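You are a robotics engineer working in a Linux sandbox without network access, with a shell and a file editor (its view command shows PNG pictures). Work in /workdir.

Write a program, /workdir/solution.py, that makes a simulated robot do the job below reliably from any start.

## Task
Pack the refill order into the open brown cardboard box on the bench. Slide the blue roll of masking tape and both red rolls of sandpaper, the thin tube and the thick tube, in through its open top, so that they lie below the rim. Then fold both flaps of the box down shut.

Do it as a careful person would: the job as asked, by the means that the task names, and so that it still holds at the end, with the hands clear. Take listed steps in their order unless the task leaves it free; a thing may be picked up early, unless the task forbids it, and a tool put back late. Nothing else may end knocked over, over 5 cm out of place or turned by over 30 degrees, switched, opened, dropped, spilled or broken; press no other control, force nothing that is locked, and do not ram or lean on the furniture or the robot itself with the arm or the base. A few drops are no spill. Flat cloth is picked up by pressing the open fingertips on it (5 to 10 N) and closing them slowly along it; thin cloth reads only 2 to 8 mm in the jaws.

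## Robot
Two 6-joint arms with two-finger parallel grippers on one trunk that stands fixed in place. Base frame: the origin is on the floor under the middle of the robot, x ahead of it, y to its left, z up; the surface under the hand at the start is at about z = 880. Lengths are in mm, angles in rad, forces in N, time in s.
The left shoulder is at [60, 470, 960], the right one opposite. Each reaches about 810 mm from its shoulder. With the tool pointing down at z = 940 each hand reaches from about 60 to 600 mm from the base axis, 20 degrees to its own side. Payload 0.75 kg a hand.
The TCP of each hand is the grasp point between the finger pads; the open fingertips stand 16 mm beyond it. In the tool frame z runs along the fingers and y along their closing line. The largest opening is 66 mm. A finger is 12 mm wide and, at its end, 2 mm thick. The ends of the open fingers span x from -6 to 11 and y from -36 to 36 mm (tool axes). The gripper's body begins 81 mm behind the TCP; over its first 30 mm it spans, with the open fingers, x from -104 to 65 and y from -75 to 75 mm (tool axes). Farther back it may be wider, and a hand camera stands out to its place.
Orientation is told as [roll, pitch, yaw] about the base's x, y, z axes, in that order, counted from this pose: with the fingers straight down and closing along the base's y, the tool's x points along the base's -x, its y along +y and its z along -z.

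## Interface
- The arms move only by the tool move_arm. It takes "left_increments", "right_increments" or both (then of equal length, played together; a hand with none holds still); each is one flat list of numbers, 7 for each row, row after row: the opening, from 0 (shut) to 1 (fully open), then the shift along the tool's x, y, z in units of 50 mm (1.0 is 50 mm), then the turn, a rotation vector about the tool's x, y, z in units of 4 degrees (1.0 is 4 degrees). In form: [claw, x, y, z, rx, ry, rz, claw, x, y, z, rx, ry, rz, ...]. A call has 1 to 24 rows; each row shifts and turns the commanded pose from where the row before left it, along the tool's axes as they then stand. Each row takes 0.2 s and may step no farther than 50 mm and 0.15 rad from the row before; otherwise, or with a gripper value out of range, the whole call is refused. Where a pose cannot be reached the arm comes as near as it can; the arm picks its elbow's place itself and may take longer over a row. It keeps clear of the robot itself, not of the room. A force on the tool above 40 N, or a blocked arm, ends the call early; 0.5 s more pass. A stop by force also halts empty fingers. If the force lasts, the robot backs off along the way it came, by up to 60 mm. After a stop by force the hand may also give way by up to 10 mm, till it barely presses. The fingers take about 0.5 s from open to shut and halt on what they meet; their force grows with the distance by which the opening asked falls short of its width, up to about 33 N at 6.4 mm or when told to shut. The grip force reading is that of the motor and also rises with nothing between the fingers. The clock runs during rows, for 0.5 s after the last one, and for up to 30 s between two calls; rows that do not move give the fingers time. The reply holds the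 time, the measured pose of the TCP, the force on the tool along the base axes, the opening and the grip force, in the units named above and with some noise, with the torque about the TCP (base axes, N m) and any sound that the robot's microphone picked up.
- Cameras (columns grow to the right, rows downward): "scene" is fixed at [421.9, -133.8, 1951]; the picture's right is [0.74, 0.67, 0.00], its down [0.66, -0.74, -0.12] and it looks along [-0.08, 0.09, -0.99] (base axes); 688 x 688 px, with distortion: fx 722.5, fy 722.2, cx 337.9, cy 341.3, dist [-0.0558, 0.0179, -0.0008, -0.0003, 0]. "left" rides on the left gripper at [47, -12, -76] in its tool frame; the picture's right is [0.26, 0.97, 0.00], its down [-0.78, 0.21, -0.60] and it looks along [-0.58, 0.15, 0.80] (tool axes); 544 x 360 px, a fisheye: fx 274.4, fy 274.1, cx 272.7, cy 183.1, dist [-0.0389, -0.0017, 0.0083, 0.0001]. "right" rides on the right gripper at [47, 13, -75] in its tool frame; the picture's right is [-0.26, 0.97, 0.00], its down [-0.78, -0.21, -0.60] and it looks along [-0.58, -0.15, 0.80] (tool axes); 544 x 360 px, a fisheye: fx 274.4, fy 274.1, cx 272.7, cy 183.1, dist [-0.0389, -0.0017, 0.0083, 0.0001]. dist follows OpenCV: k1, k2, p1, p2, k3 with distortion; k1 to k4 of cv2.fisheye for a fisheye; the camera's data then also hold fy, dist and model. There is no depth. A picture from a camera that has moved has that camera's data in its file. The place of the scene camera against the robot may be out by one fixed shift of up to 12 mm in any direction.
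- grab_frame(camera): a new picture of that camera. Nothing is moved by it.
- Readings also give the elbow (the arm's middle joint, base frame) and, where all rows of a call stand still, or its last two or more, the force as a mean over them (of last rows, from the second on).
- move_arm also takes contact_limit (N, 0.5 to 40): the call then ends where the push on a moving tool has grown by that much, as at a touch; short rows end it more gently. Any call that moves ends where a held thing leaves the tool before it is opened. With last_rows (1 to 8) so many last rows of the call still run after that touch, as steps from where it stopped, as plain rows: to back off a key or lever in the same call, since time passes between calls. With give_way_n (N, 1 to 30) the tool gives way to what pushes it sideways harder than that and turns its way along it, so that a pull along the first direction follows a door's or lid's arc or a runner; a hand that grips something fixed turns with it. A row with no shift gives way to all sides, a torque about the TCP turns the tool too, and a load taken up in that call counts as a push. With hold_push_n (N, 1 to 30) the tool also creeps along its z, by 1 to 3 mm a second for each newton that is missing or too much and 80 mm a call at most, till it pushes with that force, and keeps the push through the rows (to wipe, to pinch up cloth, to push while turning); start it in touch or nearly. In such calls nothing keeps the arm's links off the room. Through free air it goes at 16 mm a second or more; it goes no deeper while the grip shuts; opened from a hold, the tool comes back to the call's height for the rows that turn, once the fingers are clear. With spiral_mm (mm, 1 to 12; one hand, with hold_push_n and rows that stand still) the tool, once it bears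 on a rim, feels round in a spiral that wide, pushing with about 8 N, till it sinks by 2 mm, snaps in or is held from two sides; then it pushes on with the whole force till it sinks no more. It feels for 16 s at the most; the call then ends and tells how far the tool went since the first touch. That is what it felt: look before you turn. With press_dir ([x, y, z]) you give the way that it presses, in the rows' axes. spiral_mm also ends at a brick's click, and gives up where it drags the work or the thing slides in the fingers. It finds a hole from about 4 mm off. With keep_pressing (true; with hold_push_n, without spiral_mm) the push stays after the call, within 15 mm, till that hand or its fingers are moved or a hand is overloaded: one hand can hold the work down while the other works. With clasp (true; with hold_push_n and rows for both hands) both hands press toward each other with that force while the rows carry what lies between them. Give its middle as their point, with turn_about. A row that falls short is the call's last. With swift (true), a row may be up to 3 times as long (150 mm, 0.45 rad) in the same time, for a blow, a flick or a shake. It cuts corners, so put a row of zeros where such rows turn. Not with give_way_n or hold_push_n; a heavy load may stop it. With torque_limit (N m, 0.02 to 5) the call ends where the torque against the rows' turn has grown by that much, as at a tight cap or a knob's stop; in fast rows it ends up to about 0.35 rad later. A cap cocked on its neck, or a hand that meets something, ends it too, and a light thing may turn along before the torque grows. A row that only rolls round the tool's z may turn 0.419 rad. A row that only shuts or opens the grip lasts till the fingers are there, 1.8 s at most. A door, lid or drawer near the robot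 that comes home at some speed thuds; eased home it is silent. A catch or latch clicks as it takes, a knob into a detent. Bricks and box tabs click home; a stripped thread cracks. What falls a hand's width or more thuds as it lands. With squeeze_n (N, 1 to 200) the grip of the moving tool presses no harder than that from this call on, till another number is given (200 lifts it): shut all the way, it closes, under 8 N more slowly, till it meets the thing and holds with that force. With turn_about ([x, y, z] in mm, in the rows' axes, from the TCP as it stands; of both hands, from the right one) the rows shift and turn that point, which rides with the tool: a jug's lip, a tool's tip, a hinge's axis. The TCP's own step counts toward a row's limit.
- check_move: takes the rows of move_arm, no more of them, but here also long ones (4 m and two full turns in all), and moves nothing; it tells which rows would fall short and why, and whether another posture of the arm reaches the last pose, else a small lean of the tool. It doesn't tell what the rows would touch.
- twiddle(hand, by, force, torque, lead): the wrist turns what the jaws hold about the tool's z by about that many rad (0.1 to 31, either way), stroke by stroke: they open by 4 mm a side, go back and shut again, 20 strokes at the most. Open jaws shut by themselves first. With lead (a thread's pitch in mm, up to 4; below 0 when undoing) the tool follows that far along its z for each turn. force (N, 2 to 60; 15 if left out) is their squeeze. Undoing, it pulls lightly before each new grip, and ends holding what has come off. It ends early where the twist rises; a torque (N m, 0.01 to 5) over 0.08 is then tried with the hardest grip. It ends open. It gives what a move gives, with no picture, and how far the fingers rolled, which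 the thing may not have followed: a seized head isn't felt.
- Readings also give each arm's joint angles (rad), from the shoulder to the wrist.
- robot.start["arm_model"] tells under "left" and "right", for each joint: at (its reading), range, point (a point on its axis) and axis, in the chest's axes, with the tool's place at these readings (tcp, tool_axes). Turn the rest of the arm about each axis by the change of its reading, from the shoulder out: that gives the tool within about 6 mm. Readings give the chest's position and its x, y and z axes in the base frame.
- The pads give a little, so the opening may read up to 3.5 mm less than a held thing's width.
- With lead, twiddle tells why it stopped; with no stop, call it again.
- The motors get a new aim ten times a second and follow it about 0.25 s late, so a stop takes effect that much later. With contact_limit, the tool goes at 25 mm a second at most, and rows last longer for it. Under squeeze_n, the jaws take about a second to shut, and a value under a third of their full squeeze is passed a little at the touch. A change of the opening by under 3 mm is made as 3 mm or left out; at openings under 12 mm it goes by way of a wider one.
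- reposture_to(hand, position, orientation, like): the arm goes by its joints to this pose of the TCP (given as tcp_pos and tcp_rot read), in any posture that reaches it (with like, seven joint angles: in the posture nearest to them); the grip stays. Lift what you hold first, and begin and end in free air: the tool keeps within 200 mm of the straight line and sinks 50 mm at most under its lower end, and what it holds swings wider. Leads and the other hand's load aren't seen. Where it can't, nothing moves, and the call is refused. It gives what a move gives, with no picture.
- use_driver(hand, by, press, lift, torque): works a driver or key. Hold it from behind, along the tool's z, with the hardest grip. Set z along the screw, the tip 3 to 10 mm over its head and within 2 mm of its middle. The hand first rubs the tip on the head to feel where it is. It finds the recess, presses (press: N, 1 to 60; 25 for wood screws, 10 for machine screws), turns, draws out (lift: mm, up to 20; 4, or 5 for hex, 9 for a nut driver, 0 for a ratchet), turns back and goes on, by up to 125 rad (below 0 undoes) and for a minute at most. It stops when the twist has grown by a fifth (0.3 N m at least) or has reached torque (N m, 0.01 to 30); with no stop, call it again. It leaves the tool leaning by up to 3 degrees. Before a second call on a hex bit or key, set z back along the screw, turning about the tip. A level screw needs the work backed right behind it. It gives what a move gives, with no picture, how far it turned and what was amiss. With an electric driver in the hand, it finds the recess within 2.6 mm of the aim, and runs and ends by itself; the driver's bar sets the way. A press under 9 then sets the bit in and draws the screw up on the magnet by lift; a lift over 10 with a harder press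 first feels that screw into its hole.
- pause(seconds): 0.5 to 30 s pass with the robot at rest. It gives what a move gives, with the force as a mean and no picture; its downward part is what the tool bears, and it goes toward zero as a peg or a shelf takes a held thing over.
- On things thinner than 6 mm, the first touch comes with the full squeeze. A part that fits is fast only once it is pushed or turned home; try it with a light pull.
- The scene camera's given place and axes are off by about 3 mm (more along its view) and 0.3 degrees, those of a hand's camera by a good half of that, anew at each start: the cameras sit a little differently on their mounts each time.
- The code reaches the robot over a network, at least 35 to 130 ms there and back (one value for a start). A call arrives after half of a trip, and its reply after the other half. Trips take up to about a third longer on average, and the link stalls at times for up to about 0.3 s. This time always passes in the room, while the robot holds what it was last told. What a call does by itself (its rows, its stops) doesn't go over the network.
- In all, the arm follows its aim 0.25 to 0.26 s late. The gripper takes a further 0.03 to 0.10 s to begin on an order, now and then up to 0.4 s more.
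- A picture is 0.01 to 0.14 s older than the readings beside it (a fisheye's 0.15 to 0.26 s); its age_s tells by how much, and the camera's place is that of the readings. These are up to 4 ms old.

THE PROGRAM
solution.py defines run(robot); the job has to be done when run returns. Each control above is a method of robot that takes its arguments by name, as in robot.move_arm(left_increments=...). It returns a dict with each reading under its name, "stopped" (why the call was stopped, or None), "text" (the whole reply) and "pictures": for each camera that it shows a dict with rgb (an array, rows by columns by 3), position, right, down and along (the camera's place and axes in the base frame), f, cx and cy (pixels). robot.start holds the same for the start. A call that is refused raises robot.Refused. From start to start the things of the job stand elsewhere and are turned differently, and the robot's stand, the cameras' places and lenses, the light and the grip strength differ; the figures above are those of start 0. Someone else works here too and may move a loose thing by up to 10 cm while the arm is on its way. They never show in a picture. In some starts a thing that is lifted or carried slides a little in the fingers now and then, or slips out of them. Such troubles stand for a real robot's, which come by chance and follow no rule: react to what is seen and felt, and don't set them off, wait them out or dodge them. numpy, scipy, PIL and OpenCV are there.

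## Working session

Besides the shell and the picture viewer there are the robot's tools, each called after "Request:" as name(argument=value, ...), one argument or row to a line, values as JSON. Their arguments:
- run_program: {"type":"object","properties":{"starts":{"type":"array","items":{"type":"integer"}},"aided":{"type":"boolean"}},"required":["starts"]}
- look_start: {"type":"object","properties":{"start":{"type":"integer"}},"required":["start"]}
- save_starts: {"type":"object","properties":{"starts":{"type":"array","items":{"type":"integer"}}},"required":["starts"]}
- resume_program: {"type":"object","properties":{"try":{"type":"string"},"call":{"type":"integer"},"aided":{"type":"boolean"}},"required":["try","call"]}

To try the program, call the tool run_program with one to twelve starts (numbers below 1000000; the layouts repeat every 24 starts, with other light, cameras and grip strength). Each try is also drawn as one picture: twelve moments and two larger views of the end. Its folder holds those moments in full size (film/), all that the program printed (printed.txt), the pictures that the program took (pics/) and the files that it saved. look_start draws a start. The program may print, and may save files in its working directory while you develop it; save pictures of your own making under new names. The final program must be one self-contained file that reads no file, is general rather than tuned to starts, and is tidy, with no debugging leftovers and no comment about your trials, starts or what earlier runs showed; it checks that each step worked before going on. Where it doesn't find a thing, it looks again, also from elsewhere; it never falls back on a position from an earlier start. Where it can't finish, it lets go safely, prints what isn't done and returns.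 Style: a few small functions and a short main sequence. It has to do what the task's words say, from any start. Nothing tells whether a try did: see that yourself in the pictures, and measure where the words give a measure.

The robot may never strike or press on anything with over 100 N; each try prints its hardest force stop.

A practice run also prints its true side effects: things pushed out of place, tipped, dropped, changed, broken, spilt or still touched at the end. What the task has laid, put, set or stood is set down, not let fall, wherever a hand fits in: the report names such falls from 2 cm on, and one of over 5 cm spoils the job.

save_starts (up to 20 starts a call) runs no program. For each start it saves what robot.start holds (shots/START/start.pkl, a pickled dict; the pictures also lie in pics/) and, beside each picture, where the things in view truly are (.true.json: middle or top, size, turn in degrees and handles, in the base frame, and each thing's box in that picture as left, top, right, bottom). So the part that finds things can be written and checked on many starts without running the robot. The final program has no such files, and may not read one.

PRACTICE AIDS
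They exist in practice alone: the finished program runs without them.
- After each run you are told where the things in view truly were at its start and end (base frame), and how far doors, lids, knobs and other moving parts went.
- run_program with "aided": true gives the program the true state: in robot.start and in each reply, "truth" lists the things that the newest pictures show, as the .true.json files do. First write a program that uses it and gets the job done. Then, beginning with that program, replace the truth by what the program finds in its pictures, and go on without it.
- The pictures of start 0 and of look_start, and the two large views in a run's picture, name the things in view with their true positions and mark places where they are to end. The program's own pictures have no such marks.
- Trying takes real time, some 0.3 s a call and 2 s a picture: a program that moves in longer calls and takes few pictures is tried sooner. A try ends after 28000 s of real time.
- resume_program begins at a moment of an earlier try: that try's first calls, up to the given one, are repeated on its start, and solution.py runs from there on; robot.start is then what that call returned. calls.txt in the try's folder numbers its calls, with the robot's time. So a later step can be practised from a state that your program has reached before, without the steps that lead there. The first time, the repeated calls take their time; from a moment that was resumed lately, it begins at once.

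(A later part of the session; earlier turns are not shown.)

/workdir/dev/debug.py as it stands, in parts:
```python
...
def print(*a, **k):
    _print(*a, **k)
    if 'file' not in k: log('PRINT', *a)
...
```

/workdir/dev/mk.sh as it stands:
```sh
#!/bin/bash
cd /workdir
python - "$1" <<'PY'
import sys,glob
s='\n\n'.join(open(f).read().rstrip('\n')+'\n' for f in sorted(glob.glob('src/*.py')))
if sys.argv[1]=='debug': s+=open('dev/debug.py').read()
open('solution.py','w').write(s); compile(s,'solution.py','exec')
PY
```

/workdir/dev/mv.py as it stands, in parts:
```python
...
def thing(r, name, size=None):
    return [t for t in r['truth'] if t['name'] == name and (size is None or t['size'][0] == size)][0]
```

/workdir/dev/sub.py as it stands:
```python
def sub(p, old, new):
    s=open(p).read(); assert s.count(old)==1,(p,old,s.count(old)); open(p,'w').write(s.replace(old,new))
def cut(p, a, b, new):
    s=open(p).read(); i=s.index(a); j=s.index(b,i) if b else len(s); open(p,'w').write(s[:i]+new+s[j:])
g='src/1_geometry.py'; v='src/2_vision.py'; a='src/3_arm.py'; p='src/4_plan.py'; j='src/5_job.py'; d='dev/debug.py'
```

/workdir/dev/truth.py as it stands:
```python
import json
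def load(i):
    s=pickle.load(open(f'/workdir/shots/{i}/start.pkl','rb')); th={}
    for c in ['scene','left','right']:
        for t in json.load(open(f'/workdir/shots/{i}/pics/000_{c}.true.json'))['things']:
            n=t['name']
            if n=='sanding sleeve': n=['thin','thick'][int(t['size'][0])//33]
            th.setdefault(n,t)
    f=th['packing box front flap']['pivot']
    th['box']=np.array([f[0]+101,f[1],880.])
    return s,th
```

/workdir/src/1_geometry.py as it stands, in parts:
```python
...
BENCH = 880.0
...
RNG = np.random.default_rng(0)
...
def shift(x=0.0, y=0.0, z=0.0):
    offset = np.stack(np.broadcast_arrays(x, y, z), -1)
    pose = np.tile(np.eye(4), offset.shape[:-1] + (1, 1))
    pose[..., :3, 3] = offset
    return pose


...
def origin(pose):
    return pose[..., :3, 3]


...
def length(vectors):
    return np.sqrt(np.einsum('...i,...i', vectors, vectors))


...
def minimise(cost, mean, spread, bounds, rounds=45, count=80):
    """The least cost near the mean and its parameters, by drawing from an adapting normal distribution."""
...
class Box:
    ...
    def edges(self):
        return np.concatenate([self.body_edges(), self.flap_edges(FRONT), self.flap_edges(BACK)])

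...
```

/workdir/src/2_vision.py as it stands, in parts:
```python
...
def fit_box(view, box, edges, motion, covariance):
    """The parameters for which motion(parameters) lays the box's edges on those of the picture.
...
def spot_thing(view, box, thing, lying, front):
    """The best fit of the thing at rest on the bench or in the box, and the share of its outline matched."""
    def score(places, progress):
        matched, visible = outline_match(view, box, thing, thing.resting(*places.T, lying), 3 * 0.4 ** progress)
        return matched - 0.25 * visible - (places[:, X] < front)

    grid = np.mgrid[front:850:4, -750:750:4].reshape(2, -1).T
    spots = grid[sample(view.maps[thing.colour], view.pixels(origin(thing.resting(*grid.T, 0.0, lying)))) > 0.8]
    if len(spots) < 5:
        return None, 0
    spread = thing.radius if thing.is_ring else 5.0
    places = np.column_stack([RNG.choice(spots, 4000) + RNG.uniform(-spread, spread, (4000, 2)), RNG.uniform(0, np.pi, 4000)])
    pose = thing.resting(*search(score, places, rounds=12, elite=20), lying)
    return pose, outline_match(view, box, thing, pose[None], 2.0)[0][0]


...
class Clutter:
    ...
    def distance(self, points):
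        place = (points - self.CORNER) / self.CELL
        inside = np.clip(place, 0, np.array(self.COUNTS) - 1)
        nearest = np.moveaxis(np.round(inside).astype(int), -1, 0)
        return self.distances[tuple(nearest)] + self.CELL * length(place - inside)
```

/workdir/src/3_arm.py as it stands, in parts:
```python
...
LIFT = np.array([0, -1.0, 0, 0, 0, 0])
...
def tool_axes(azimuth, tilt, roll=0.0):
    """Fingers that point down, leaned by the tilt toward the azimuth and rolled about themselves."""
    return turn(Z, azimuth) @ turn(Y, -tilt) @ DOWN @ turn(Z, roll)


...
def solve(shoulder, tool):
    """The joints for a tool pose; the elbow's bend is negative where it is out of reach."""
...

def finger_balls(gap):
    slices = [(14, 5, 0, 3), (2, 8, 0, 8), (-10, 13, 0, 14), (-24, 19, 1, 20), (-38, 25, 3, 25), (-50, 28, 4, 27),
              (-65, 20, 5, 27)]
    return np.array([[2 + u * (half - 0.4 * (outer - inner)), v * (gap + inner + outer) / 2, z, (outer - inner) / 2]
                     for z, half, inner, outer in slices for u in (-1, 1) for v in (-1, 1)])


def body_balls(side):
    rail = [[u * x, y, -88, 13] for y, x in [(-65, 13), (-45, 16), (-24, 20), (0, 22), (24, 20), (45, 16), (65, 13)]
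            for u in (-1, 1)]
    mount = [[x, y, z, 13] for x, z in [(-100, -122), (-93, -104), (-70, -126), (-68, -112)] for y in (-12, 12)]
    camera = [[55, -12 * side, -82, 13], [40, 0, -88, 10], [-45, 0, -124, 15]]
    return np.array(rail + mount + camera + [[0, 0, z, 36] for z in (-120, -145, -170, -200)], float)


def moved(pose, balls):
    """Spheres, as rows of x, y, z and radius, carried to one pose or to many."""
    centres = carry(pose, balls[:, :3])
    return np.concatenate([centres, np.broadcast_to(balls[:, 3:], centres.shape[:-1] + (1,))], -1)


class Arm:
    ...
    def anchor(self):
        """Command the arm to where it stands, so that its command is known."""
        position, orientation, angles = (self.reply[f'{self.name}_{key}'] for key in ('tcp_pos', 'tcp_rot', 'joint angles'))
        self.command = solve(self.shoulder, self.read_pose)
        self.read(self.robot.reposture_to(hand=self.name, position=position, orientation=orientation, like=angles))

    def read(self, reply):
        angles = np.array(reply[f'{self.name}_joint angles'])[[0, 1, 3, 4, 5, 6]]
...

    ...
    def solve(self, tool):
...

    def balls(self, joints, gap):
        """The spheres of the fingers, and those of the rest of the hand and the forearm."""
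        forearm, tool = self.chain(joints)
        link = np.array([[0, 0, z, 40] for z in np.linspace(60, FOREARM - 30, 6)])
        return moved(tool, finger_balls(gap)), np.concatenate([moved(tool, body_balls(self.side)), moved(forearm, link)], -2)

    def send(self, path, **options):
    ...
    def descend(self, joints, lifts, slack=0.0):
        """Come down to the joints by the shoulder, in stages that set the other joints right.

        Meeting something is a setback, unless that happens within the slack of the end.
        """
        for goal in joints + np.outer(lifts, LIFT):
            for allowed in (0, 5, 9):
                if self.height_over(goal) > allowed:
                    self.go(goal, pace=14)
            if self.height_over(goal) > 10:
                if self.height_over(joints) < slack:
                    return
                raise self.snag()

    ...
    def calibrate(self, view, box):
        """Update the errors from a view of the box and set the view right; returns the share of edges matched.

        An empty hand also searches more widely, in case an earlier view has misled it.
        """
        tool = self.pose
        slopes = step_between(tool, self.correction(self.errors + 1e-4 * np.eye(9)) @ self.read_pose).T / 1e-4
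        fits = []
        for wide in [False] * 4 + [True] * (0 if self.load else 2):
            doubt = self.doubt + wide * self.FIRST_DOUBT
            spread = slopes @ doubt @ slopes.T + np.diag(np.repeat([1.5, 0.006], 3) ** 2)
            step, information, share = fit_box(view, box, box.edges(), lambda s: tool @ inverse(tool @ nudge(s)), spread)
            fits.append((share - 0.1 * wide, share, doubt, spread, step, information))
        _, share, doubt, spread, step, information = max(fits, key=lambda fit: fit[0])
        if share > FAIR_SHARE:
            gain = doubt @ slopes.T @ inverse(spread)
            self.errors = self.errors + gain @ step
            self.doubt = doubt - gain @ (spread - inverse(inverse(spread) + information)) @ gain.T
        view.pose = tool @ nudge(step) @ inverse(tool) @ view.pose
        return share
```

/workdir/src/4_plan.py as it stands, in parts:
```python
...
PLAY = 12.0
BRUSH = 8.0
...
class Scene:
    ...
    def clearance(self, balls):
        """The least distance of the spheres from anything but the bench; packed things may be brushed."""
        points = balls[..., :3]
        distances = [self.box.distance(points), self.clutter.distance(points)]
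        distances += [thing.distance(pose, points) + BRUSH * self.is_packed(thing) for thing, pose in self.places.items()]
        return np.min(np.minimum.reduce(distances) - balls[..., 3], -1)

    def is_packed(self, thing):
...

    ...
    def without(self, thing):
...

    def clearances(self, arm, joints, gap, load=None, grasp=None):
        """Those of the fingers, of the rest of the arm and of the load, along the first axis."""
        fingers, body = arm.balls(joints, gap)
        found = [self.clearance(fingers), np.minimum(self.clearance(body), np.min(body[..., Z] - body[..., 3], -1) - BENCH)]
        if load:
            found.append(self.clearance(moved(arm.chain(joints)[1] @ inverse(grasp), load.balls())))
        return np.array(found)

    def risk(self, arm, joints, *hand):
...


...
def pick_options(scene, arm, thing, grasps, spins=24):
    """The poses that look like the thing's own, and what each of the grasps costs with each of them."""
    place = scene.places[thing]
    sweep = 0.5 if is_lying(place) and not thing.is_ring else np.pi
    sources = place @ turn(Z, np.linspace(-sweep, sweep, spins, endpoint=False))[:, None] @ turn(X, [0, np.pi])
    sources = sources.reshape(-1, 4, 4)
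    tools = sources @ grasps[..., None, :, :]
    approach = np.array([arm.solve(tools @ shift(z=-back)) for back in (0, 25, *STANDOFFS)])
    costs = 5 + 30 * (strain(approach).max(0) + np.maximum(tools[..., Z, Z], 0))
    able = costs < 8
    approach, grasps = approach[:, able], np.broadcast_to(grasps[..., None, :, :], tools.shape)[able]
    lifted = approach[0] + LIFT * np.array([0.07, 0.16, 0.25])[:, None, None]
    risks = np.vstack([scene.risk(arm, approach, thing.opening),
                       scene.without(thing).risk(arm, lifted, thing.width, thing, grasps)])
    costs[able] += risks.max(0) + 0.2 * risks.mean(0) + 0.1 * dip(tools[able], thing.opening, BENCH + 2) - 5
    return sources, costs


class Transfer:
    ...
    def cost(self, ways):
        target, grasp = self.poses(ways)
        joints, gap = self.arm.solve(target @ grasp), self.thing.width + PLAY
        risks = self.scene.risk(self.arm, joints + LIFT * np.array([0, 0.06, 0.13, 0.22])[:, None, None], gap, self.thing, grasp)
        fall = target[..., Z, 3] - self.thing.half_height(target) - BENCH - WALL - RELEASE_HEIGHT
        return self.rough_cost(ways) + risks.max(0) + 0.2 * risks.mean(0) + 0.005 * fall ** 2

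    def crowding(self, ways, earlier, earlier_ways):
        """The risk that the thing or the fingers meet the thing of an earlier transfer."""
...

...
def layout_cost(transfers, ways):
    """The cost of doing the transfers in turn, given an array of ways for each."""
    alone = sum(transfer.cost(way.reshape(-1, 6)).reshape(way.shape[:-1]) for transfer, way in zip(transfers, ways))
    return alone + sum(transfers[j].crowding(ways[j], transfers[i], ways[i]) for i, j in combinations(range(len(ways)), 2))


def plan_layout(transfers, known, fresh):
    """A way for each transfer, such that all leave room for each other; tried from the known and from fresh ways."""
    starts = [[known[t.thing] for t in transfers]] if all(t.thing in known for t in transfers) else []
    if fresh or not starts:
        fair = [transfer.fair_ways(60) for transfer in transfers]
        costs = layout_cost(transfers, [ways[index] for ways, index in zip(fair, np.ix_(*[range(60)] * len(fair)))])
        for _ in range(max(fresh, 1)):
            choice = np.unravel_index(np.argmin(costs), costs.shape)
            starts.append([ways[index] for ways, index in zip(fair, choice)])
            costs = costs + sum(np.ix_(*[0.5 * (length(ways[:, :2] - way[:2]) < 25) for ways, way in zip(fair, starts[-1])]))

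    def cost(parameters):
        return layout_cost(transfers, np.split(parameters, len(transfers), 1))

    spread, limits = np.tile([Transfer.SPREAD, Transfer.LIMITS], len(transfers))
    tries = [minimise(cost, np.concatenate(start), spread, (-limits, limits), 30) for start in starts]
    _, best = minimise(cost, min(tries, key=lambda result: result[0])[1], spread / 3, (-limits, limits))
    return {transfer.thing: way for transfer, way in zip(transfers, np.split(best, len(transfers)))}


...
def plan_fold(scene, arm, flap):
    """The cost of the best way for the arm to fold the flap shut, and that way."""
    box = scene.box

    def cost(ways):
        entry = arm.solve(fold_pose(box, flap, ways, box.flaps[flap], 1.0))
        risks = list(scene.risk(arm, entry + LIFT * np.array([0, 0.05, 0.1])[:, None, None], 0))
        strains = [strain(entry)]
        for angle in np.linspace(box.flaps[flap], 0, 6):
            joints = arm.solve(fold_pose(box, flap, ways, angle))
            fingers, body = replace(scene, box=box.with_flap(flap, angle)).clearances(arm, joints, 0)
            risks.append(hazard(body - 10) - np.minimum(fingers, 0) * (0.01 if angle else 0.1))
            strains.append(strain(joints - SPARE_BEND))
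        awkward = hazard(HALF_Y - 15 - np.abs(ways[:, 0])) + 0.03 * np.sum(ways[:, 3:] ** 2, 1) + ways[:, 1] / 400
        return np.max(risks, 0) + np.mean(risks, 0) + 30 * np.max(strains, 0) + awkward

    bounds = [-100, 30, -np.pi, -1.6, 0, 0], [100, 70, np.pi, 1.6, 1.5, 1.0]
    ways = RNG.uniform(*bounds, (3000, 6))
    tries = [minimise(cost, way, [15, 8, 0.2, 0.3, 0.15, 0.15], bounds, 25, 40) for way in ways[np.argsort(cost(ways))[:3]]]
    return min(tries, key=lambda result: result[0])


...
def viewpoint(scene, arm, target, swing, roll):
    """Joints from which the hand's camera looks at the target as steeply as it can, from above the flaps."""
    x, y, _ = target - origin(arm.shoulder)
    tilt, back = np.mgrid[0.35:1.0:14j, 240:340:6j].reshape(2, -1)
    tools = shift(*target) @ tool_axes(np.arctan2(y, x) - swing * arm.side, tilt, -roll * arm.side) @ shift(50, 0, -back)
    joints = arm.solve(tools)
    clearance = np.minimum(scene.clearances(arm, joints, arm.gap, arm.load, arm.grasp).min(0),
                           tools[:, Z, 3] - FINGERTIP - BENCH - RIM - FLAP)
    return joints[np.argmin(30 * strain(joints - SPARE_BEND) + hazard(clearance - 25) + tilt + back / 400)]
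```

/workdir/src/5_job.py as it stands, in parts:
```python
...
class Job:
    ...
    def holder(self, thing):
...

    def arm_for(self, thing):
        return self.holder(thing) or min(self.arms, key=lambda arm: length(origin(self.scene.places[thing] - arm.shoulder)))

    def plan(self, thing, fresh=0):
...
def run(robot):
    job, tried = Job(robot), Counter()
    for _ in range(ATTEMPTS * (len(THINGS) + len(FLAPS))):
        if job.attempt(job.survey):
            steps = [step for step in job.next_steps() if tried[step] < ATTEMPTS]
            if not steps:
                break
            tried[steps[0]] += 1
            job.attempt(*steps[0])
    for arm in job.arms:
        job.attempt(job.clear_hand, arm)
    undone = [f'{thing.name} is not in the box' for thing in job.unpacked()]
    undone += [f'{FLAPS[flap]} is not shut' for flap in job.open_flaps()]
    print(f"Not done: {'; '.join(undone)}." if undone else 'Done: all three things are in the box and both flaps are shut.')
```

```bash
cd /workdir; python - <<'E'
exec(open('dev/sub.py').read())
sub(v,"""    places = np.column_stack([RNG.choice(spots, 4000) + RNG.uniform(-spread, spread, (4000, 2)), RNG.uniform(0, np.pi, 4000)])
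""","""    middles = RNG.choice(spots, 4000) + RNG.uniform(-spread, spread, (4000, 2))
    places = np.column_stack([middles, RNG.uniform(0, np.pi, 4000)])
""")
sub(a,"""        position, orientation, angles = (self.reply[f'{self.name}_{key}'] for key in ('tcp_pos', 'tcp_rot', 'joint angles'))
""","""        position, rotation, angles = (self.reply[f'{self.name}_{key}'] for key in ('tcp_pos', 'tcp_rot', 'joint angles'))
""".replace("position, rotation, angles","place, rotation, angles"))
sub(a,"position=position, orientation=orientation, like=angles","position=place, orientation=rotation, like=angles")
sub(a,"""        return moved(tool, finger_balls(gap)), np.concatenate([moved(tool, body_balls(self.side)), moved(forearm, link)], -2)
""","""        body = np.concatenate([moved(tool, body_balls(self.side)), moved(forearm, link)], -2)
        return moved(tool, finger_balls(gap)), body
""")
sub(a,"""        tool = self.pose
        slopes = step_between""","""        tool, edges = self.pose, box.edges()
        slopes = step_between""")
sub(a,"fit_box(view, box, box.edges(), lambda s: tool","fit_box(view, box, edges, lambda s: tool")
sub(p,"""        distances += [thing.distance(pose, points) + BRUSH * self.is_packed(thing) for thing, pose in self.places.items()]
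""","""        for thing, pose in self.places.items():
            distances.append(thing.distance(pose, points) + BRUSH * self.is_packed(thing))
""")
sub(p,"""        found = [self.clearance(fingers), np.minimum(self.clearance(body), np.min(body[..., Z] - body[..., 3], -1) - BENCH)]
""","""        above_bench = np.min(body[..., Z] - body[..., 3], -1) - BENCH
        found = [self.clearance(fingers), np.minimum(self.clearance(body), above_bench)]
""")
sub(p,"""        joints, gap = self.arm.solve(target @ grasp), self.thing.width + PLAY
        risks = self.scene.risk(self.arm, joints + LIFT * np.array([0, 0.06, 0.13, 0.22])[:, None, None], gap, self.thing, grasp)
""","""        descent = lifted(self.arm.solve(target @ grasp), 0, 0.06, 0.13, 0.22)
        risks = self.scene.risk(self.arm, descent, self.thing.width + PLAY, self.thing, grasp)
""")
sub(p,"""    lifted = approach[0] + LIFT * np.array([0.07, 0.16, 0.25])[:, None, None]
    risks = np.vstack([scene.risk(arm, approach, thing.opening),
                       scene.without(thing).risk(arm, lifted, thing.width, thing, grasps)])
""","""    ascent = lifted(approach[0], 0.07, 0.16, 0.25)
    risks = np.vstack([scene.risk(arm, approach, thing.opening),
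                       scene.without(thing).risk(arm, ascent, thing.width, thing, grasps)])
""")
sub(p,"entry + LIFT * np.array([0, 0.05, 0.1])[:, None, None], 0))","lifted(entry, 0, 0.05, 0.1), 0))")
sub(a,"for goal in joints + np.outer(lifts, LIFT):","for goal in lifted(joints, *lifts):")
sub(a,'''def finger_balls(gap):''','''def lifted(joints, *lifts):
    """The joints with the shoulder raised by each of these angles."""
    return np.array([joints + lift * LIFT for lift in lifts])


def finger_balls(gap):''')
sub(p,"""    return alone + sum(transfers[j].crowding(ways[j], transfers[i], ways[i]) for i, j in combinations(range(len(ways)), 2))
""","""    pairs = combinations(zip(transfers, ways), 2)
    return alone + sum(later.crowding(later_ways, *earlier) for earlier, (later, later_ways) in pairs)
""")
sub(p,"""            costs = costs + sum(np.ix_(*[0.5 * (length(ways[:, :2] - way[:2]) < 25) for ways, way in zip(fair, starts[-1])]))
""","""            alike = [length(ways[:, :2] - way[:2]) < 25 for ways, way in zip(fair, starts[-1])]
            costs = costs + sum(np.ix_(*np.multiply(alike, 0.5)))
""")
sub(p,"""    tries = [minimise(cost, way, [15, 8, 0.2, 0.3, 0.15, 0.15], bounds, 25, 40) for way in ways[np.argsort(cost(ways))[:3]]]
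""","""    starts = ways[np.argsort(cost(ways))[:3]]
    tries = [minimise(cost, way, [15, 8, 0.2, 0.3, 0.15, 0.15], bounds, 25, 40) for way in starts]
""")
sub(p,"""    tools = shift(*target) @ tool_axes(np.arctan2(y, x) - swing * arm.side, tilt, -roll * arm.side) @ shift(50, 0, -back)
""","""    axes = tool_axes(np.arctan2(y, x) - swing * arm.side, tilt, -roll * arm.side)
    tools = shift(*target) @ axes @ shift(50, 0, -back)
""")
sub(j,"""        return self.holder(thing) or min(self.arms, key=lambda arm: length(origin(self.scene.places[thing] - arm.shoulder)))
""","""        place = self.scene.places.get(thing)
        return self.holder(thing) or min(self.arms, key=lambda arm: length(origin(place - arm.shoulder)))
""")
sub(j,"""    print(f"Not done: {'; '.join(undone)}." if undone else 'Done: all three things are in the box and both flaps are shut.')""",
"""    print(f"Not done: {'; '.join(undone)}." if undone else 'Done: everything is in the box and both flaps are shut.')""")
E
dev/mk.sh final; awk 'length>120 {print FILENAME":"FNR": "length}' src/*.py; cat dev/t34.py | head -40
```

```text
exec(open('dev/t24.py').read().split("if __name__")[0]); exec(open('dev/truth.py').read())
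if os.environ.get('PATCH'): exec(open(os.environ['PATCH']).read())
def mk(i):
    s,t=load(i); arms=[]
    for side in (1,-1):
        a=Arm.__new__(Arm); a.side=side; a.shoulder=shift(60,470*side,960); a.errors=np.zeros(9); a.load=None; a.reading=PARK; arms.append(a)
    box=Box(shift(*t['box']),tuple(np.radians([115,88])))
    v=View(s['pictures']['scene'])
    balls=[]
    for a,n in zip(arms,('left','right')):
        a.name=n; a.read(s); balls+=list(a.balls(a.joints,66))
    places={TAPE:TAPE.resting(*t['masking tape']['centre'][:2],0.,False),THIN:THIN.resting(*t['thin']['centre'][:2],np.pi/2,True),THICK:THICK.resting(*t['thick']['centre'][:2],0.,False)}
    return Scene(box,Clutter(v,np.vstack(balls)),places),arms
if __name__=='__main__':
  for i in eval(sys.argv[1]):
    sc,arms=mk(i); tr=[Transfer(sc,arms[k>0],th) for k,th in enumerate(THINGS)]; out=[]; t0=time.time()
    for n in range(int(sys.argv[3])):
        w=plan_layout(tr,{},int(sys.argv[2])); out.append((layout_cost(tr,[w[t.thing][None] for t in tr])[0],w))
    print(i,origin(sc.box.pose)[:2],' '.join('%.2f'%o[0] for o in sorted(out,key=lambda o:o[0])),'%.1fs'%((time.time()-t0)/len(out)),[min(out,key=lambda o:o[0])[1][t][:2].round().tolist() for t in THINGS],flush=True)
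```

Request:
run_program(
  starts=[1000,1001,1002,1003,1004,1005,1006,1007,1008,1009,1010,1011],
)

```text
start 1000: the program ran to its end; ended at 664 s after 223 calls; force stops 0; side effects: none; picture: runs/021_start1000/film.png
truly, at the start (base frame, mm): sanding sleeve middle [440.0, -197.0, 893.0], turned 0.0 degrees; packing box inside top [470.0, 70.0, 884.0], turned -90.0 degrees; sanding sleeve middle [595.0, -266.0, 937.0], turned -14.0 degrees; masking tape middle [412.0, 297.0, 892.0], turned 42.0 degrees; packing box front flap middle [348.0, 70.0, 1028.0], turned to 115.0 degrees (shut 0.0, open 200.0); packing box back flap middle [569.0, 70.0, 1032.0], turned to 88.0 degrees (shut 0.0, open 200.0); shop scale tare button middle [481.0, -580.0, 944.0], slid to -0.0 (shut 0.0, open 2.0); packing box middle [470.0, 70.0, 930.0], turned -90.0 degrees; shop scale middle [625.0, -520.0, 1090.0], turned -90.0 degrees
truly, at the end (base frame, mm): masking tape middle [504.0, 97.0, 896.0], turned 101.0 degrees; packing box front flap middle [420.0, 70.0, 982.0], turned to -0.0 degrees (shut 0.0, open 200.0); packing box back flap middle [522.0, 70.0, 982.0], turned to -0.0 degrees (shut 0.0, open 200.0); grimy cabinet lock middle [359.0, 590.0, 890.0], turned -88.0 degrees; shop scale tare button middle [481.0, -580.0, 944.0], slid to -0.0 (shut 0.0, open 2.0); ultrasonic bath start button middle [477.0, 560.0, 916.0], slid to -0.0 (shut 0.0, open 4.0); grimy cabinet lock middle [429.0, 590.0, 890.0], turned -90.0 degrees; shop scale middle [625.0, -520.0, 1090.0], turned -90.0 degrees
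truly, parts that move: packing box front flap turns from 0 (shut) to 200 (open) degrees: 115 at the start, -0 to 115.2 on the way, -0 at the end; packing box back flap turns from 0 (shut) to 200 (open) degrees: 88 at the start, -0 to 88 on the way, -0 at the end; shop scale tare button slides from 0 (shut) to 2 (open) mm: -0 at the start, -0 to -0 on the way, -0 at the end; ultrasonic bath start button slides from 0 (shut) to 4 (open) mm: -0 at the start, -0 to -0 on the way, -0 at the end; polisher mop turns from 0 (shut) to 360 (open) degrees: -0 at the start, -0 to -0 on the way, -0 at the end; foam drawer slides from 0 (shut) to 357 (open) mm: 0 at the start, 0 to 0 on the way, 0 at the end; paper drawer slides from 0 (shut) to 357 (open) mm: 0 at the start, 0 to 0 on the way, 0 at the end
Setback: the roll of masking tape slipped out of the fingers.
Done: everything is in the box and both flaps are shut.

start 1001: the program ran to its end; ended at 683 s after 232 calls; force stops 0; side effects: none; picture: runs/021_start1001/film.png
truly, at the start (base frame, mm): sanding sleeve middle [440.0, -197.0, 893.0], turned 0.0 degrees; packing box inside top [470.0, 70.0, 884.0], turned -90.0 degrees; sanding sleeve middle [625.0, -140.0, 937.0], turned -174.0 degrees; masking tape middle [421.0, 405.0, 892.0], turned 44.0 degrees; packing box front flap middle [348.0, 70.0, 1028.0], turned to 115.0 degrees (shut 0.0, open 200.0); packing box back flap middle [569.0, 70.0, 1032.0], turned to 88.0 degrees (shut 0.0, open 200.0); shop scale tare button middle [481.0, -580.0, 944.0], slid to -0.0 (shut 0.0, open 2.0); packing box middle [470.0, 70.0, 930.0], turned -90.0 degrees; shop scale middle [625.0, -520.0, 1090.0], turned -90.0 degrees
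truly, at the end (base frame, mm): sanding sleeve middle [506.0, 15.0, 897.0], turned -31.0 degrees; sanding sleeve middle [444.0, 70.0, 904.0], turned 26.0 degrees; masking tape middle [505.0, 130.0, 896.0], turned 80.0 degrees; packing box front flap middle [419.0, 70.0, 982.0], turned to -0.0 degrees (shut 0.0, open 200.0); packing box back flap middle [521.0, 70.0, 982.0], turned to -0.0 degrees (shut 0.0, open 200.0); grimy cabinet lock middle [359.0, 590.0, 890.0], turned -88.0 degrees; shop scale tare button middle [481.0, -580.0, 944.0], slid to -0.0 (shut 0.0, open 2.0); ultrasonic bath start button middle [477.0, 560.0, 916.0], slid to -0.0 (shut 0.0, open 4.0); grimy cabinet lock middle [429.0, 590.0, 890.0], turned -90.0 degrees; shop scale middle [625.0, -520.0, 1090.0], turned -90.0 degrees
truly, parts that move: packing box front flap turns from 0 (shut) to 200 (open) degrees: 115 at the start, -0 to 115 on the way, -0 at the end; packing box back flap turns from 0 (shut) to 200 (open) degrees: 88 at the start, -0 to 88 on the way, -0 at the end; shop scale tare button slides from 0 (shut) to 2 (open) mm: -0 at the start, -0 to -0 on the way, -0 at the end; ultrasonic bath start button slides from 0 (shut) to 4 (open) mm: -0 at the start, -0 to -0 on the way, -0 at the end; polisher mop turns from 0 (shut) to 360 (open) degrees: -0 at the start, -0 to -0 on the way, -0 at the end; foam drawer slides from 0 (shut) to 357 (open) mm: 0 at the start, 0 to 0 on the way, 0 at the end; paper drawer slides from 0 (shut) to 357 (open) mm: 0 at the start, 0 to 0 on the way, 0 at the end
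Done: everything is in the box and both flaps are shut.

start 1002: the program ran to its end; ended at 691 s after 235 calls; force stops 0; side effects: none; picture: runs/021_start1002/film.png
truly, at the start (base frame, mm): sanding sleeve middle [440.0, -197.0, 893.0], turned 0.0 degrees; packing box inside top [470.0, 70.0, 884.0], turned -90.0 degrees; sanding sleeve middle [525.0, -102.0, 937.0], turned -103.0 degrees; masking tape middle [374.0, 322.0, 892.0], turned -162.0 degrees; packing box front flap middle [348.0, 70.0, 1028.0], turned to 115.0 degrees (shut 0.0, open 200.0); packing box back flap middle [569.0, 70.0, 1032.0], turned to 88.0 degrees (shut 0.0, open 200.0); shop scale tare button middle [481.0, -580.0, 944.0], slid to -0.0 (shut 0.0, open 2.0); packing box middle [470.0, 70.0, 930.0], turned -90.0 degrees; shop scale middle [625.0, -520.0, 1090.0], turned -90.0 degrees
truly, at the end (base frame, mm): sanding sleeve middle [506.0, 14.0, 897.0], turned -32.0 degrees; sanding sleeve middle [439.0, 83.0, 904.0], turned 38.0 degrees; masking tape middle [503.0, 129.0, 896.0], turned -101.0 degrees; packing box front flap middle [419.0, 70.0, 982.0], turned to -0.0 degrees (shut 0.0, open 200.0); packing box back flap middle [521.0, 70.0, 982.0], turned to -0.0 degrees (shut 0.0, open 200.0); shop scale tare button middle [481.0, -580.0, 944.0], slid to -0.0 (shut 0.0, open 2.0); shop scale middle [625.0, -520.0, 1090.0], turned -90.0 degrees
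truly, parts that move: packing box front flap turns from 0 (shut) to 200 (open) degrees: 115 at the start, -0 to 115 on the way, -0 at the end; packing box back flap turns from 0 (shut) to 200 (open) degrees: 88 at the start, -0 to 88 on the way, -0 at the end; shop scale tare button slides from 0 (shut) to 2 (open) mm: -0 at the start, -0 to -0 on the way, -0 at the end; polisher mop turns from 0 (shut) to 360 (open) degrees: -0 at the start, -0 to -0 on the way, -0 at the end; foam drawer slides from 0 (shut) to 357 (open) mm: 0 at the start, 0 to 0 on the way, 0 at the end; paper drawer slides from 0 (shut) to 357 (open) mm: 0 at the start, 0 to 0 on the way, 0 at the end; ultrasonic bath start button slides from 0 (shut) to 4 (open) mm: -0 at the start, -0 to -0 on the way, -0 at the end
Done: everything is in the box and both flaps are shut.

start 1003: the program ran to its end; ended at 762 s after 259 calls; force stops 0; side effects: none; picture: runs/021_start1003/film.png
truly, at the start (base frame, mm): sanding sleeve middle [440.0, -247.0, 893.0], turned 0.0 degrees; packing box inside top [470.0, 20.0, 884.0], turned -90.0 degrees; sanding sleeve middle [689.0, -240.0, 937.0], turned -46.0 degrees; masking tape middle [407.0, 308.0, 892.0], turned -113.0 degrees; packing box front flap middle [348.0, 20.0, 1028.0], turned to 115.0 degrees (shut 0.0, open 200.0); packing box back flap middle [569.0, 20.0, 1032.0], turned to 88.0 degrees (shut 0.0, open 200.0); packing box middle [470.0, 20.0, 930.0], turned -90.0 degrees
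truly, at the end (base frame, mm): sanding sleeve middle [500.0, -42.0, 897.0], turned -34.0 degrees; sanding sleeve middle [435.0, 10.0, 904.0], turned -169.0 degrees; masking tape middle [503.0, 74.0, 896.0], turned -127.0 degrees; packing box front flap middle [419.0, 20.0, 982.0], turned to -0.0 degrees (shut 0.0, open 200.0); packing box back flap middle [521.0, 20.0, 982.0], turned to -0.0 degrees (shut 0.0, open 200.0); grimy cabinet lock middle [359.0, 540.0, 890.0], turned -88.0 degrees; grimy cabinet lock middle [429.0, 540.0, 890.0], turned -90.0 degrees; ultrasonic bath start button middle [477.0, 510.0, 916.0], slid to -0.0 (shut 0.0, open 4.0); shop scale tare button middle [481.0, -630.0, 944.0], slid to -0.0 (shut 0.0, open 2.0); tarnished brass finger plate middle [355.0, 740.0, 886.0], turned -94.0 degrees; shop scale middle [625.0, -570.0, 1090.0], turned -90.0 degrees
truly, parts that move: packing box front flap turns from 0 (shut) to 200 (open) degrees: 115 at the start, -0 to 115 on the way, -0 at the end; packing box back flap turns from 0 (shut) to 200 (open) degrees: 88 at the start, -0 to 88 on the way, -0 at the end; ultrasonic bath start button slides from 0 (shut) to 4 (open) mm: -0 at the start, -0 to -0 on the way, -0 at the end; shop scale tare button slides from 0 (shut) to 2 (open) mm: -0 at the start, -0 to -0 on the way, -0 at the end; foam drawer slides from 0 (shut) to 357 (open) mm: 0 at the start, 0 to 0 on the way, 0 at the end; polisher mop turns from 0 (shut) to 360 (open) degrees: -0 at the start, -0 to -0 on the way, -0 at the end
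Setback: the roll of masking tape is no longer where it was.
Done: everything is in the box and both flaps are shut.

start 1004: the program ran to its end; ended at 827 s after 271 calls; force stops 0; side effects: none; picture: runs/021_start1004/film.png
truly, at the start (base frame, mm): sanding sleeve middle [490.0, -247.0, 893.0], turned 0.0 degrees; packing box inside top [520.0, 20.0, 884.0], turned -90.0 degrees; sanding sleeve middle [730.0, -195.0, 937.0], turned -167.0 degrees; masking tape middle [533.0, 225.0, 892.0], turned -50.0 degrees; packing box front flap middle [398.0, 20.0, 1028.0], turned to 115.0 degrees (shut 0.0, open 200.0); packing box back flap middle [619.0, 20.0, 1032.0], turned to 88.0 degrees (shut 0.0, open 200.0); grimy cabinet lock middle [409.0, 540.0, 890.0], turned -88.0 degrees; grimy cabinet lock middle [479.0, 540.0, 890.0], turned -90.0 degrees; ultrasonic bath start button middle [527.0, 510.0, 916.0], slid to -0.0 (shut 0.0, open 4.0); tarnished brass finger plate middle [405.0, 740.0, 886.0], turned -94.0 degrees; packing box middle [520.0, 20.0, 930.0], turned -90.0 degrees; polisher mop middle [645.0, 731.0, 1050.0], turned to -0.0 degrees (shut 0.0, open 360.0)
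truly, at the end (base frame, mm): sanding sleeve middle [517.0, -41.0, 897.0], turned -22.0 degrees; sanding sleeve middle [582.0, 10.0, 904.0], turned -8.0 degrees; masking tape middle [486.0, 74.0, 896.0], turned -144.0 degrees; packing box front flap middle [469.0, 20.0, 982.0], turned to -0.0 degrees (shut 0.0, open 200.0); packing box back flap middle [571.0, 20.0, 982.0], turned to -0.0 degrees (shut 0.0, open 200.0); grimy cabinet lock middle [409.0, 540.0, 890.0], turned -88.0 degrees; grimy cabinet lock middle [479.0, 540.0, 890.0], turned -90.0 degrees; ultrasonic bath start button middle [527.0, 510.0, 916.0], slid to -0.0 (shut 0.0, open 4.0); shop scale tare button middle [531.0, -630.0, 944.0], slid to -0.0 (shut 0.0, open 2.0); tarnished brass finger plate middle [405.0, 740.0, 886.0], turned -94.0 degrees
truly, parts that move: packing box front flap turns from 0 (shut) to 200 (open) degrees: 115 at the start, -0 to 115 on the way, -0 at the end; packing box back flap turns from 0 (shut) to 200 (open) degrees: 88 at the start, -0 to 88 on the way, -0 at the end; ultrasonic bath start button slides from 0 (shut) to 4 (open) mm: -0 at the start, -0 to -0 on the way, -0 at the end; polisher mop turns from 0 (shut) to 360 (open) degrees: -0 at the start, -0 to -0 on the way, -0 at the end; foam drawer slides from 0 (shut) to 357 (open) mm: 0 at the start, 0 to 0 on the way, 0 at the end; shop scale tare button slides from 0 (shut) to 2 (open) mm: -0 at the start, -0 to -0 on the way, -0 at the end
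Setback: the roll of masking tape is no longer where it was.
Done: everything is in the box and both flaps are shut.

start 1005: the program ran to its end; ended at 714 s after 242 calls; force stops 0; side effects: none; picture: runs/021_start1005/film.png
truly, at the start (base frame, mm): sanding sleeve middle [440.0, -197.0, 893.0], turned 0.0 degrees; packing box inside top [470.0, 70.0, 884.0], turned -90.0 degrees; sanding sleeve middle [637.0, -144.0, 937.0], turned 95.0 degrees; masking tape middle [419.0, 337.0, 892.0], turned 120.0 degrees; packing box front flap middle [348.0, 70.0, 1028.0], turned to 115.0 degrees (shut 0.0, open 200.0); packing box back flap middle [569.0, 70.0, 1032.0], turned to 88.0 degrees (shut 0.0, open 200.0); packing box middle [470.0, 70.0, 930.0], turned -90.0 degrees
truly, at the end (base frame, mm): sanding sleeve middle [460.0, 13.0, 897.0], turned -24.0 degrees; masking tape middle [437.0, 129.0, 896.0], turned -17.0 degrees; packing box front flap middle [416.0, 70.0, 982.0], turned to -0.0 degrees (shut 0.0, open 200.0); packing box back flap middle [518.0, 69.0, 982.0], turned to -0.0 degrees (shut 0.0, open 200.0); grimy cabinet lock middle [359.0, 590.0, 890.0], turned -88.0 degrees; shop scale tare button middle [481.0, -580.0, 944.0], slid to -0.0 (shut 0.0, open 2.0); ultrasonic bath start button middle [477.0, 560.0, 916.0], slid to -0.0 (shut 0.0, open 4.0); grimy cabinet lock middle [429.0, 590.0, 890.0], turned -90.0 degrees; shop scale middle [625.0, -520.0, 1090.0], turned -90.0 degrees; tarnished brass finger plate middle [355.0, 790.0, 886.0], turned -94.0 degrees
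truly, parts that move: packing box front flap turns from 0 (shut) to 200 (open) degrees: 115 at the start, -0 to 115 on the way, -0 at the end; packing box back flap turns from 0 (shut) to 200 (open) degrees: 88 at the start, -0 to 88 on the way, -0 at the end; ultrasonic bath start button slides from 0 (shut) to 4 (open) mm: -0 at the start, -0 to -0 on the way, -0 at the end; polisher mop turns from 0 (shut) to 360 (open) degrees: -0 at the start, -0 to -0 on the way, -0 at the end; foam drawer slides from 0 (shut) to 357 (open) mm: 0 at the start, 0 to 0 on the way, 0 at the end; shop scale tare button slides from 0 (shut) to 2 (open) mm: -0 at the start, -0 to -0 on the way, -0 at the end; paper drawer slides from 0 (shut) to 357 (open) mm: 0 at the start, 0 to 0 on the way, 0 at the end
Done: everything is in the box and both flaps are shut.

start 1006: the program ran to its end; ended at 671 s after 229 calls; force stops 0; side effects: none; picture: runs/021_start1006/film.png
truly, at the start (base frame, mm): sanding sleeve middle [440.0, -147.0, 893.0], turned 0.0 degrees; packing box inside top [470.0, 120.0, 884.0], turned -90.0 degrees; sanding sleeve middle [604.0, -209.0, 937.0], turned 111.0 degrees; masking tape middle [476.0, 344.0, 892.0], turned 54.0 degrees; packing box front flap middle [348.0, 120.0, 1028.0], turned to 115.0 degrees (shut 0.0, open 200.0); packing box back flap middle [569.0, 120.0, 1032.0], turned to 88.0 degrees (shut 0.0, open 200.0); shop scale tare button middle [481.0, -530.0, 944.0], slid to -0.0 (shut 0.0, open 2.0); packing box middle [470.0, 120.0, 930.0], turned -90.0 degrees; shop scale middle [625.0, -470.0, 1090.0], turned -90.0 degrees
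truly, at the end (base frame, mm): sanding sleeve middle [439.0, 107.0, 897.0], turned -65.0 degrees; sanding sleeve middle [512.0, 101.0, 904.0], turned -27.0 degrees; masking tape middle [442.0, 185.0, 896.0], turned -132.0 degrees; packing box front flap middle [420.0, 120.0, 982.0], turned to -0.0 degrees (shut 0.0, open 200.0); packing box back flap middle [522.0, 119.0, 982.0], turned to -0.0 degrees (shut 0.0, open 200.0); shop scale tare button middle [481.0, -530.0, 944.0], slid to -0.0 (shut 0.0, open 2.0); grimy cabinet lock middle [359.0, 640.0, 890.0], turned -88.0 degrees; ultrasonic bath start button middle [477.0, 610.0, 916.0], slid to -0.0 (shut 0.0, open 4.0); grimy cabinet lock middle [429.0, 640.0, 890.0], turned -90.0 degrees; shop scale middle [625.0, -470.0, 1090.0], turned -90.0 degrees
truly, parts that move: packing box front flap turns from 0 (shut) to 200 (open) degrees: 115 at the start, -0 to 115.1 on the way, -0 at the end; packing box back flap turns from 0 (shut) to 200 (open) degrees: 88 at the start, -0 to 88 on the way, -0 at the end; shop scale tare button slides from 0 (shut) to 2 (open) mm: -0 at the start, -0 to -0 on the way, -0 at the end; ultrasonic bath start button slides from 0 (shut) to 4 (open) mm: -0 at the start, -0 to -0 on the way, -0 at the end; foam drawer slides from 0 (shut) to 357 (open) mm: 0 at the start, 0 to 0 on the way, 0 at the end; paper drawer slides from 0 (shut) to 357 (open) mm: 0 at the start, 0 to 0 on the way, 0 at the end
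Done: everything is in the box and both flaps are shut.

start 1007: the program ran to its end; ended at 673 s after 229 calls; force stops 0; side effects: none; picture: runs/021_start1007/film.png
truly, at the start (base frame, mm): sanding sleeve middle [440.0, -197.0, 893.0], turned 0.0 degrees; packing box inside top [470.0, 70.0, 884.0], turned -90.0 degrees; sanding sleeve middle [482.0, -103.0, 937.0], turned 86.0 degrees; masking tape middle [429.0, 389.0, 892.0], turned 86.0 degrees; packing box front flap middle [348.0, 70.0, 1028.0], turned to 115.0 degrees (shut 0.0, open 200.0); packing box back flap middle [569.0, 70.0, 1032.0], turned to 88.0 degrees (shut 0.0, open 200.0); shop scale tare button middle [481.0, -580.0, 944.0], slid to -0.0 (shut 0.0, open 2.0); packing box middle [470.0, 70.0, 930.0], turned -90.0 degrees; shop scale middle [625.0, -520.0, 1090.0], turned -90.0 degrees
truly, at the end (base frame, mm): sanding sleeve middle [476.0, 5.0, 897.0], turned -36.0 degrees; sanding sleeve middle [437.0, 90.0, 904.0], turned 37.0 degrees; masking tape middle [504.0, 129.0, 896.0], turned 47.0 degrees; packing box front flap middle [419.0, 70.0, 982.0], turned to -0.0 degrees (shut 0.0, open 200.0); packing box back flap middle [521.0, 70.0, 982.0], turned to -0.0 degrees (shut 0.0, open 200.0); grimy cabinet lock middle [359.0, 590.0, 890.0], turned -88.0 degrees; shop scale tare button middle [481.0, -580.0, 944.0], slid to -0.0 (shut 0.0, open 2.0); ultrasonic bath start button middle [477.0, 560.0, 916.0], slid to -0.0 (shut 0.0, open 4.0); grimy cabinet lock middle [429.0, 590.0, 890.0], turned -90.0 degrees; shop scale middle [625.0, -520.0, 1090.0], turned -90.0 degrees
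truly, parts that move: packing box front flap turns from 0 (shut) to 200 (open) degrees: 115 at the start, -0 to 115.6 on the way, -0 at the end; packing box back flap turns from 0 (shut) to 200 (open) degrees: 88 at the start, -0 to 88 on the way, -0 at the end; shop scale tare button slides from 0 (shut) to 2 (open) mm: -0 at the start, -0 to -0 on the way, -0 at the end; ultrasonic bath start button slides from 0 (shut) to 4 (open) mm: -0 at the start, -0 to -0 on the way, -0 at the end; polisher mop turns from 0 (shut) to 360 (open) degrees: -0 at the start, -0 to -0 on the way, -0 at the end; foam drawer slides from 0 (shut) to 357 (open) mm: 0 at the start, 0 to 0 on the way, 0 at the end; paper drawer slides from 0 (shut) to 357 (open) mm: 0 at the start, 0 to 0 on the way, 0 at the end
Done: everything is in the box and both flaps are shut.

start 1008: the program ran to its end; ended at 797 s after 265 calls; force stops 0; side effects: none; picture: runs/021_start1008/film.png
truly, at the start (base frame, mm): sanding sleeve middle [440.0, -247.0, 893.0], turned 0.0 degrees; packing box inside top [470.0, 20.0, 884.0], turned -90.0 degrees; sanding sleeve middle [546.0, -224.0, 937.0], turned -3.0 degrees; masking tape middle [424.0, 251.0, 892.0], turned -93.0 degrees; packing box front flap middle [348.0, 20.0, 1028.0], turned to 115.0 degrees (shut 0.0, open 200.0); packing box back flap middle [569.0, 20.0, 1032.0], turned to 88.0 degrees (shut 0.0, open 200.0); grimy cabinet lock middle [359.0, 540.0, 890.0], turned -88.0 degrees; ultrasonic bath start button middle [477.0, 510.0, 916.0], slid to -0.0 (shut 0.0, open 4.0); grimy cabinet lock middle [429.0, 540.0, 890.0], turned -90.0 degrees; packing box middle [470.0, 20.0, 930.0], turned -90.0 degrees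; tarnished brass finger plate middle [355.0, 740.0, 886.0], turned -94.0 degrees; polisher mop middle [595.0, 731.0, 1050.0], turned to -0.0 degrees (shut 0.0, open 360.0)
truly, at the end (base frame, mm): sanding sleeve middle [510.0, -38.0, 897.0], turned -142.0 degrees; masking tape middle [505.0, 81.0, 896.0], turned -31.0 degrees; packing box front flap middle [419.0, 20.0, 982.0], turned to -0.0 degrees (shut 0.0, open 200.0); packing box back flap middle [521.0, 20.0, 982.0], turned to -0.0 degrees (shut 0.0, open 200.0); grimy cabinet lock middle [359.0, 540.0, 890.0], turned -88.0 degrees; grimy cabinet lock middle [429.0, 540.0, 890.0], turned -90.0 degrees; ultrasonic bath start button middle [477.0, 510.0, 916.0], slid to -0.0 (shut 0.0, open 4.0); shop scale middle [625.0, -570.0, 1090.0], turned -90.0 degrees
truly, parts that move: packing box front flap turns from 0 (shut) to 200 (open) degrees: 115 at the start, -0 to 115 on the way, -0 at the end; packing box back flap turns from 0 (shut) to 200 (open) degrees: 88 at the start, -0 to 88 on the way, -0 at the end; ultrasonic bath start button slides from 0 (shut) to 4 (open) mm: -0 at the start, -0 to -0 on the way, -0 at the end; polisher mop turns from 0 (shut) to 360 (open) degrees: -0 at the start, -0 to -0 on the way, -0 at the end; foam drawer slides from 0 (shut) to 357 (open) mm: 0 at the start, 0 to 0 on the way, 0 at the end; shop scale tare button slides from 0 (shut) to 2 (open) mm: -0 at the start, -0 to -0 on the way, -0 at the end
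Setback: the roll of masking tape is no longer where it was.
Done: everything is in the box and both flaps are shut.

start 1009: the program ran to its end; ended at 686 s after 237 calls; force stops 0; side effects: none; picture: runs/021_start1009/film.png
truly, at the start (base frame, mm): sanding sleeve middle [440.0, -147.0, 893.0], turned 0.0 degrees; packing box inside top [470.0, 120.0, 884.0], turned -90.0 degrees; sanding sleeve middle [571.0, -58.0, 937.0], turned -135.0 degrees; masking tape middle [444.0, 385.0, 892.0], turned 79.0 degrees; packing box front flap middle [348.0, 120.0, 1028.0], turned to 115.0 degrees (shut 0.0, open 200.0); packing box back flap middle [569.0, 120.0, 1032.0], turned to 88.0 degrees (shut 0.0, open 200.0); shop scale tare button middle [481.0, -530.0, 944.0], slid to -0.0 (shut 0.0, open 2.0); packing box middle [470.0, 120.0, 930.0], turned -90.0 degrees; shop scale middle [625.0, -470.0, 1090.0], turned -90.0 degrees
truly, at the end (base frame, mm): sanding sleeve middle [504.0, 130.0, 897.0], turned -24.0 degrees; sanding sleeve middle [531.0, 66.0, 904.0], turned -14.0 degrees; masking tape middle [444.0, 180.0, 896.0], turned -132.0 degrees; packing box front flap middle [419.0, 120.0, 982.0], turned to -0.0 degrees (shut 0.0, open 200.0); packing box back flap middle [521.0, 120.0, 982.0], turned to -0.0 degrees (shut 0.0, open 200.0); shop scale tare button middle [481.0, -530.0, 944.0], slid to -0.0 (shut 0.0, open 2.0); grimy cabinet lock middle [359.0, 640.0, 890.0], turned -88.0 degrees; shop scale middle [625.0, -470.0, 1090.0], turned -90.0 degrees
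truly, parts that move: packing box front flap turns from 0 (shut) to 200 (open) degrees: 115 at the start, -0 to 115 on the way, -0 at the end; packing box back flap turns from 0 (shut) to 200 (open) degrees: 88 at the start, -0 to 88 on the way, -0 at the end; shop scale tare button slides from 0 (shut) to 2 (open) mm: -0 at the start, -0 to -0 on the way, -0 at the end; paper drawer slides from 0 (shut) to 357 (open) mm: 0 at the start, 0 to 0 on the way, 0 at the end; ultrasonic bath start button slides from 0 (shut) to 4 (open) mm: -0 at the start, -0 to -0 on the way, -0 at the end; foam drawer slides from 0 (shut) to 357 (open) mm: 0 at the start, 0 to 0 on the way, 0 at the end
Done: everything is in the box and both flaps are shut.

start 1010: the program ran to its end; ended at 736 s after 254 calls; force stops 9, the hardest at 40 N; side effects: none; picture: runs/021_start1010/film.png
truly, at the start (base frame, mm): sanding sleeve middle [440.0, -197.0, 893.0], turned 0.0 degrees; packing box inside top [470.0, 70.0, 884.0], turned -90.0 degrees; sanding sleeve middle [488.0, -264.0, 937.0], turned 96.0 degrees; masking tape middle [445.0, 286.0, 892.0], turned 68.0 degrees; packing box front flap middle [348.0, 70.0, 1028.0], turned to 115.0 degrees (shut 0.0, open 200.0); packing box back flap middle [569.0, 70.0, 1032.0], turned to 88.0 degrees (shut 0.0, open 200.0); packing box middle [470.0, 70.0, 930.0], turned -90.0 degrees
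truly, at the end (base frame, mm): sanding sleeve middle [502.0, 13.0, 897.0], turned 146.0 degrees; masking tape middle [503.0, 130.0, 896.0], turned 175.0 degrees; packing box front flap middle [419.0, 70.0, 982.0], turned to -0.0 degrees (shut 0.0, open 200.0); packing box back flap middle [521.0, 70.0, 982.0], turned to -0.0 degrees (shut 0.0, open 200.0); grimy cabinet lock middle [359.0, 590.0, 890.0], turned -88.0 degrees; shop scale tare button middle [481.0, -580.0, 944.0], slid to -0.0 (shut 0.0, open 2.0); ultrasonic bath start button middle [477.0, 560.0, 916.0], slid to -0.0 (shut 0.0, open 4.0); grimy cabinet lock middle [429.0, 590.0, 890.0], turned -90.0 degrees; shop scale middle [625.0, -520.0, 1090.0], turned -90.0 degrees; tarnished brass finger plate middle [355.0, 790.0, 886.0], turned -94.0 degrees
truly, parts that move: packing box front flap turns from 0 (shut) to 200 (open) degrees: 115 at the start, -0 to 115 on the way, -0 at the end; packing box back flap turns from 0 (shut) to 200 (open) degrees: 88 at the start, -0 to 88 on the way, -0 at the end; ultrasonic bath start button slides from 0 (shut) to 4 (open) mm: -0 at the start, -0 to -0 on the way, -0 at the end; polisher mop turns from 0 (shut) to 360 (open) degrees: -0 at the start, -0 to -0 on the way, -0 at the end; foam drawer slides from 0 (shut) to 357 (open) mm: 0 at the start, 0 to 0 on the way, 0 at the end; shop scale tare button slides from 0 (shut) to 2 (open) mm: -0 at the start, -0 to -0 on the way, -0 at the end; paper drawer slides from 0 (shut) to 357 (open) mm: 0 at the start, 0 to 0 on the way, 0 at the end
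Done: everything is in the box and both flaps are shut.

start 1011: the program ran to its end; ended at 689 s after 231 calls; force stops 0; side effects: none; picture: runs/021_start1011/film.png
truly, at the start (base frame, mm): sanding sleeve middle [440.0, -197.0, 893.0], turned 0.0 degrees; packing box inside top [470.0, 70.0, 884.0], turned -90.0 degrees; sanding sleeve middle [644.0, -167.0, 937.0], turned 170.0 degrees; masking tape middle [386.0, 314.0, 892.0], turned -128.0 degrees; packing box front flap middle [348.0, 70.0, 1028.0], turned to 115.0 degrees (shut 0.0, open 200.0); packing box back flap middle [569.0, 70.0, 1032.0], turned to 88.0 degrees (shut 0.0, open 200.0); shop scale tare button middle [481.0, -580.0, 944.0], slid to -0.0 (shut 0.0, open 2.0); packing box middle [470.0, 70.0, 930.0], turned -90.0 degrees; shop scale middle [625.0, -520.0, 1090.0], turned -90.0 degrees
truly, at the end (base frame, mm): sanding sleeve middle [498.0, 13.0, 897.0], turned -32.0 degrees; sanding sleeve middle [441.0, 89.0, 904.0], turned 38.0 degrees; masking tape middle [503.0, 132.0, 896.0], turned -24.0 degrees; packing box front flap middle [419.0, 70.0, 982.0], turned to -0.0 degrees (shut 0.0, open 200.0); packing box back flap middle [521.0, 70.0, 982.0], turned to -0.0 degrees (shut 0.0, open 200.0); shop scale tare button middle [481.0, -580.0, 944.0], slid to -0.0 (shut 0.0, open 2.0); shop scale middle [625.0, -520.0, 1090.0], turned -90.0 degrees
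truly, parts that move: packing box front flap turns from 0 (shut) to 200 (open) degrees: 115 at the start, 0 to 115 on the way, -0 at the end; packing box back flap turns from 0 (shut) to 200 (open) degrees: 88 at the start, -0 to 88 on the way, -0 at the end; shop scale tare button slides from 0 (shut) to 2 (open) mm: -0 at the start, -0 to -0 on the way, -0 at the end; foam drawer slides from 0 (shut) to 357 (open) mm: 0 at the start, 0 to 0 on the way, 0 at the end; paper drawer slides from 0 (shut) to 357 (open) mm: 0 at the start, 0 to 0 on the way, 0 at the end; ultrasonic bath start button slides from 0 (shut) to 4 (open) mm: -0 at the start, -0 to -0 on the way, -0 at the end; polisher mop turns from 0 (shut) to 360 (open) degrees: -0 at the start, -0 to -0 on the way, -0 at the end; finishing room light switch turns from 0 (shut) to 50 (open) degrees: 50 at the start, 50 to 50 on the way, 50 at the end
Done: everything is in the box and both flaps are shut.
```

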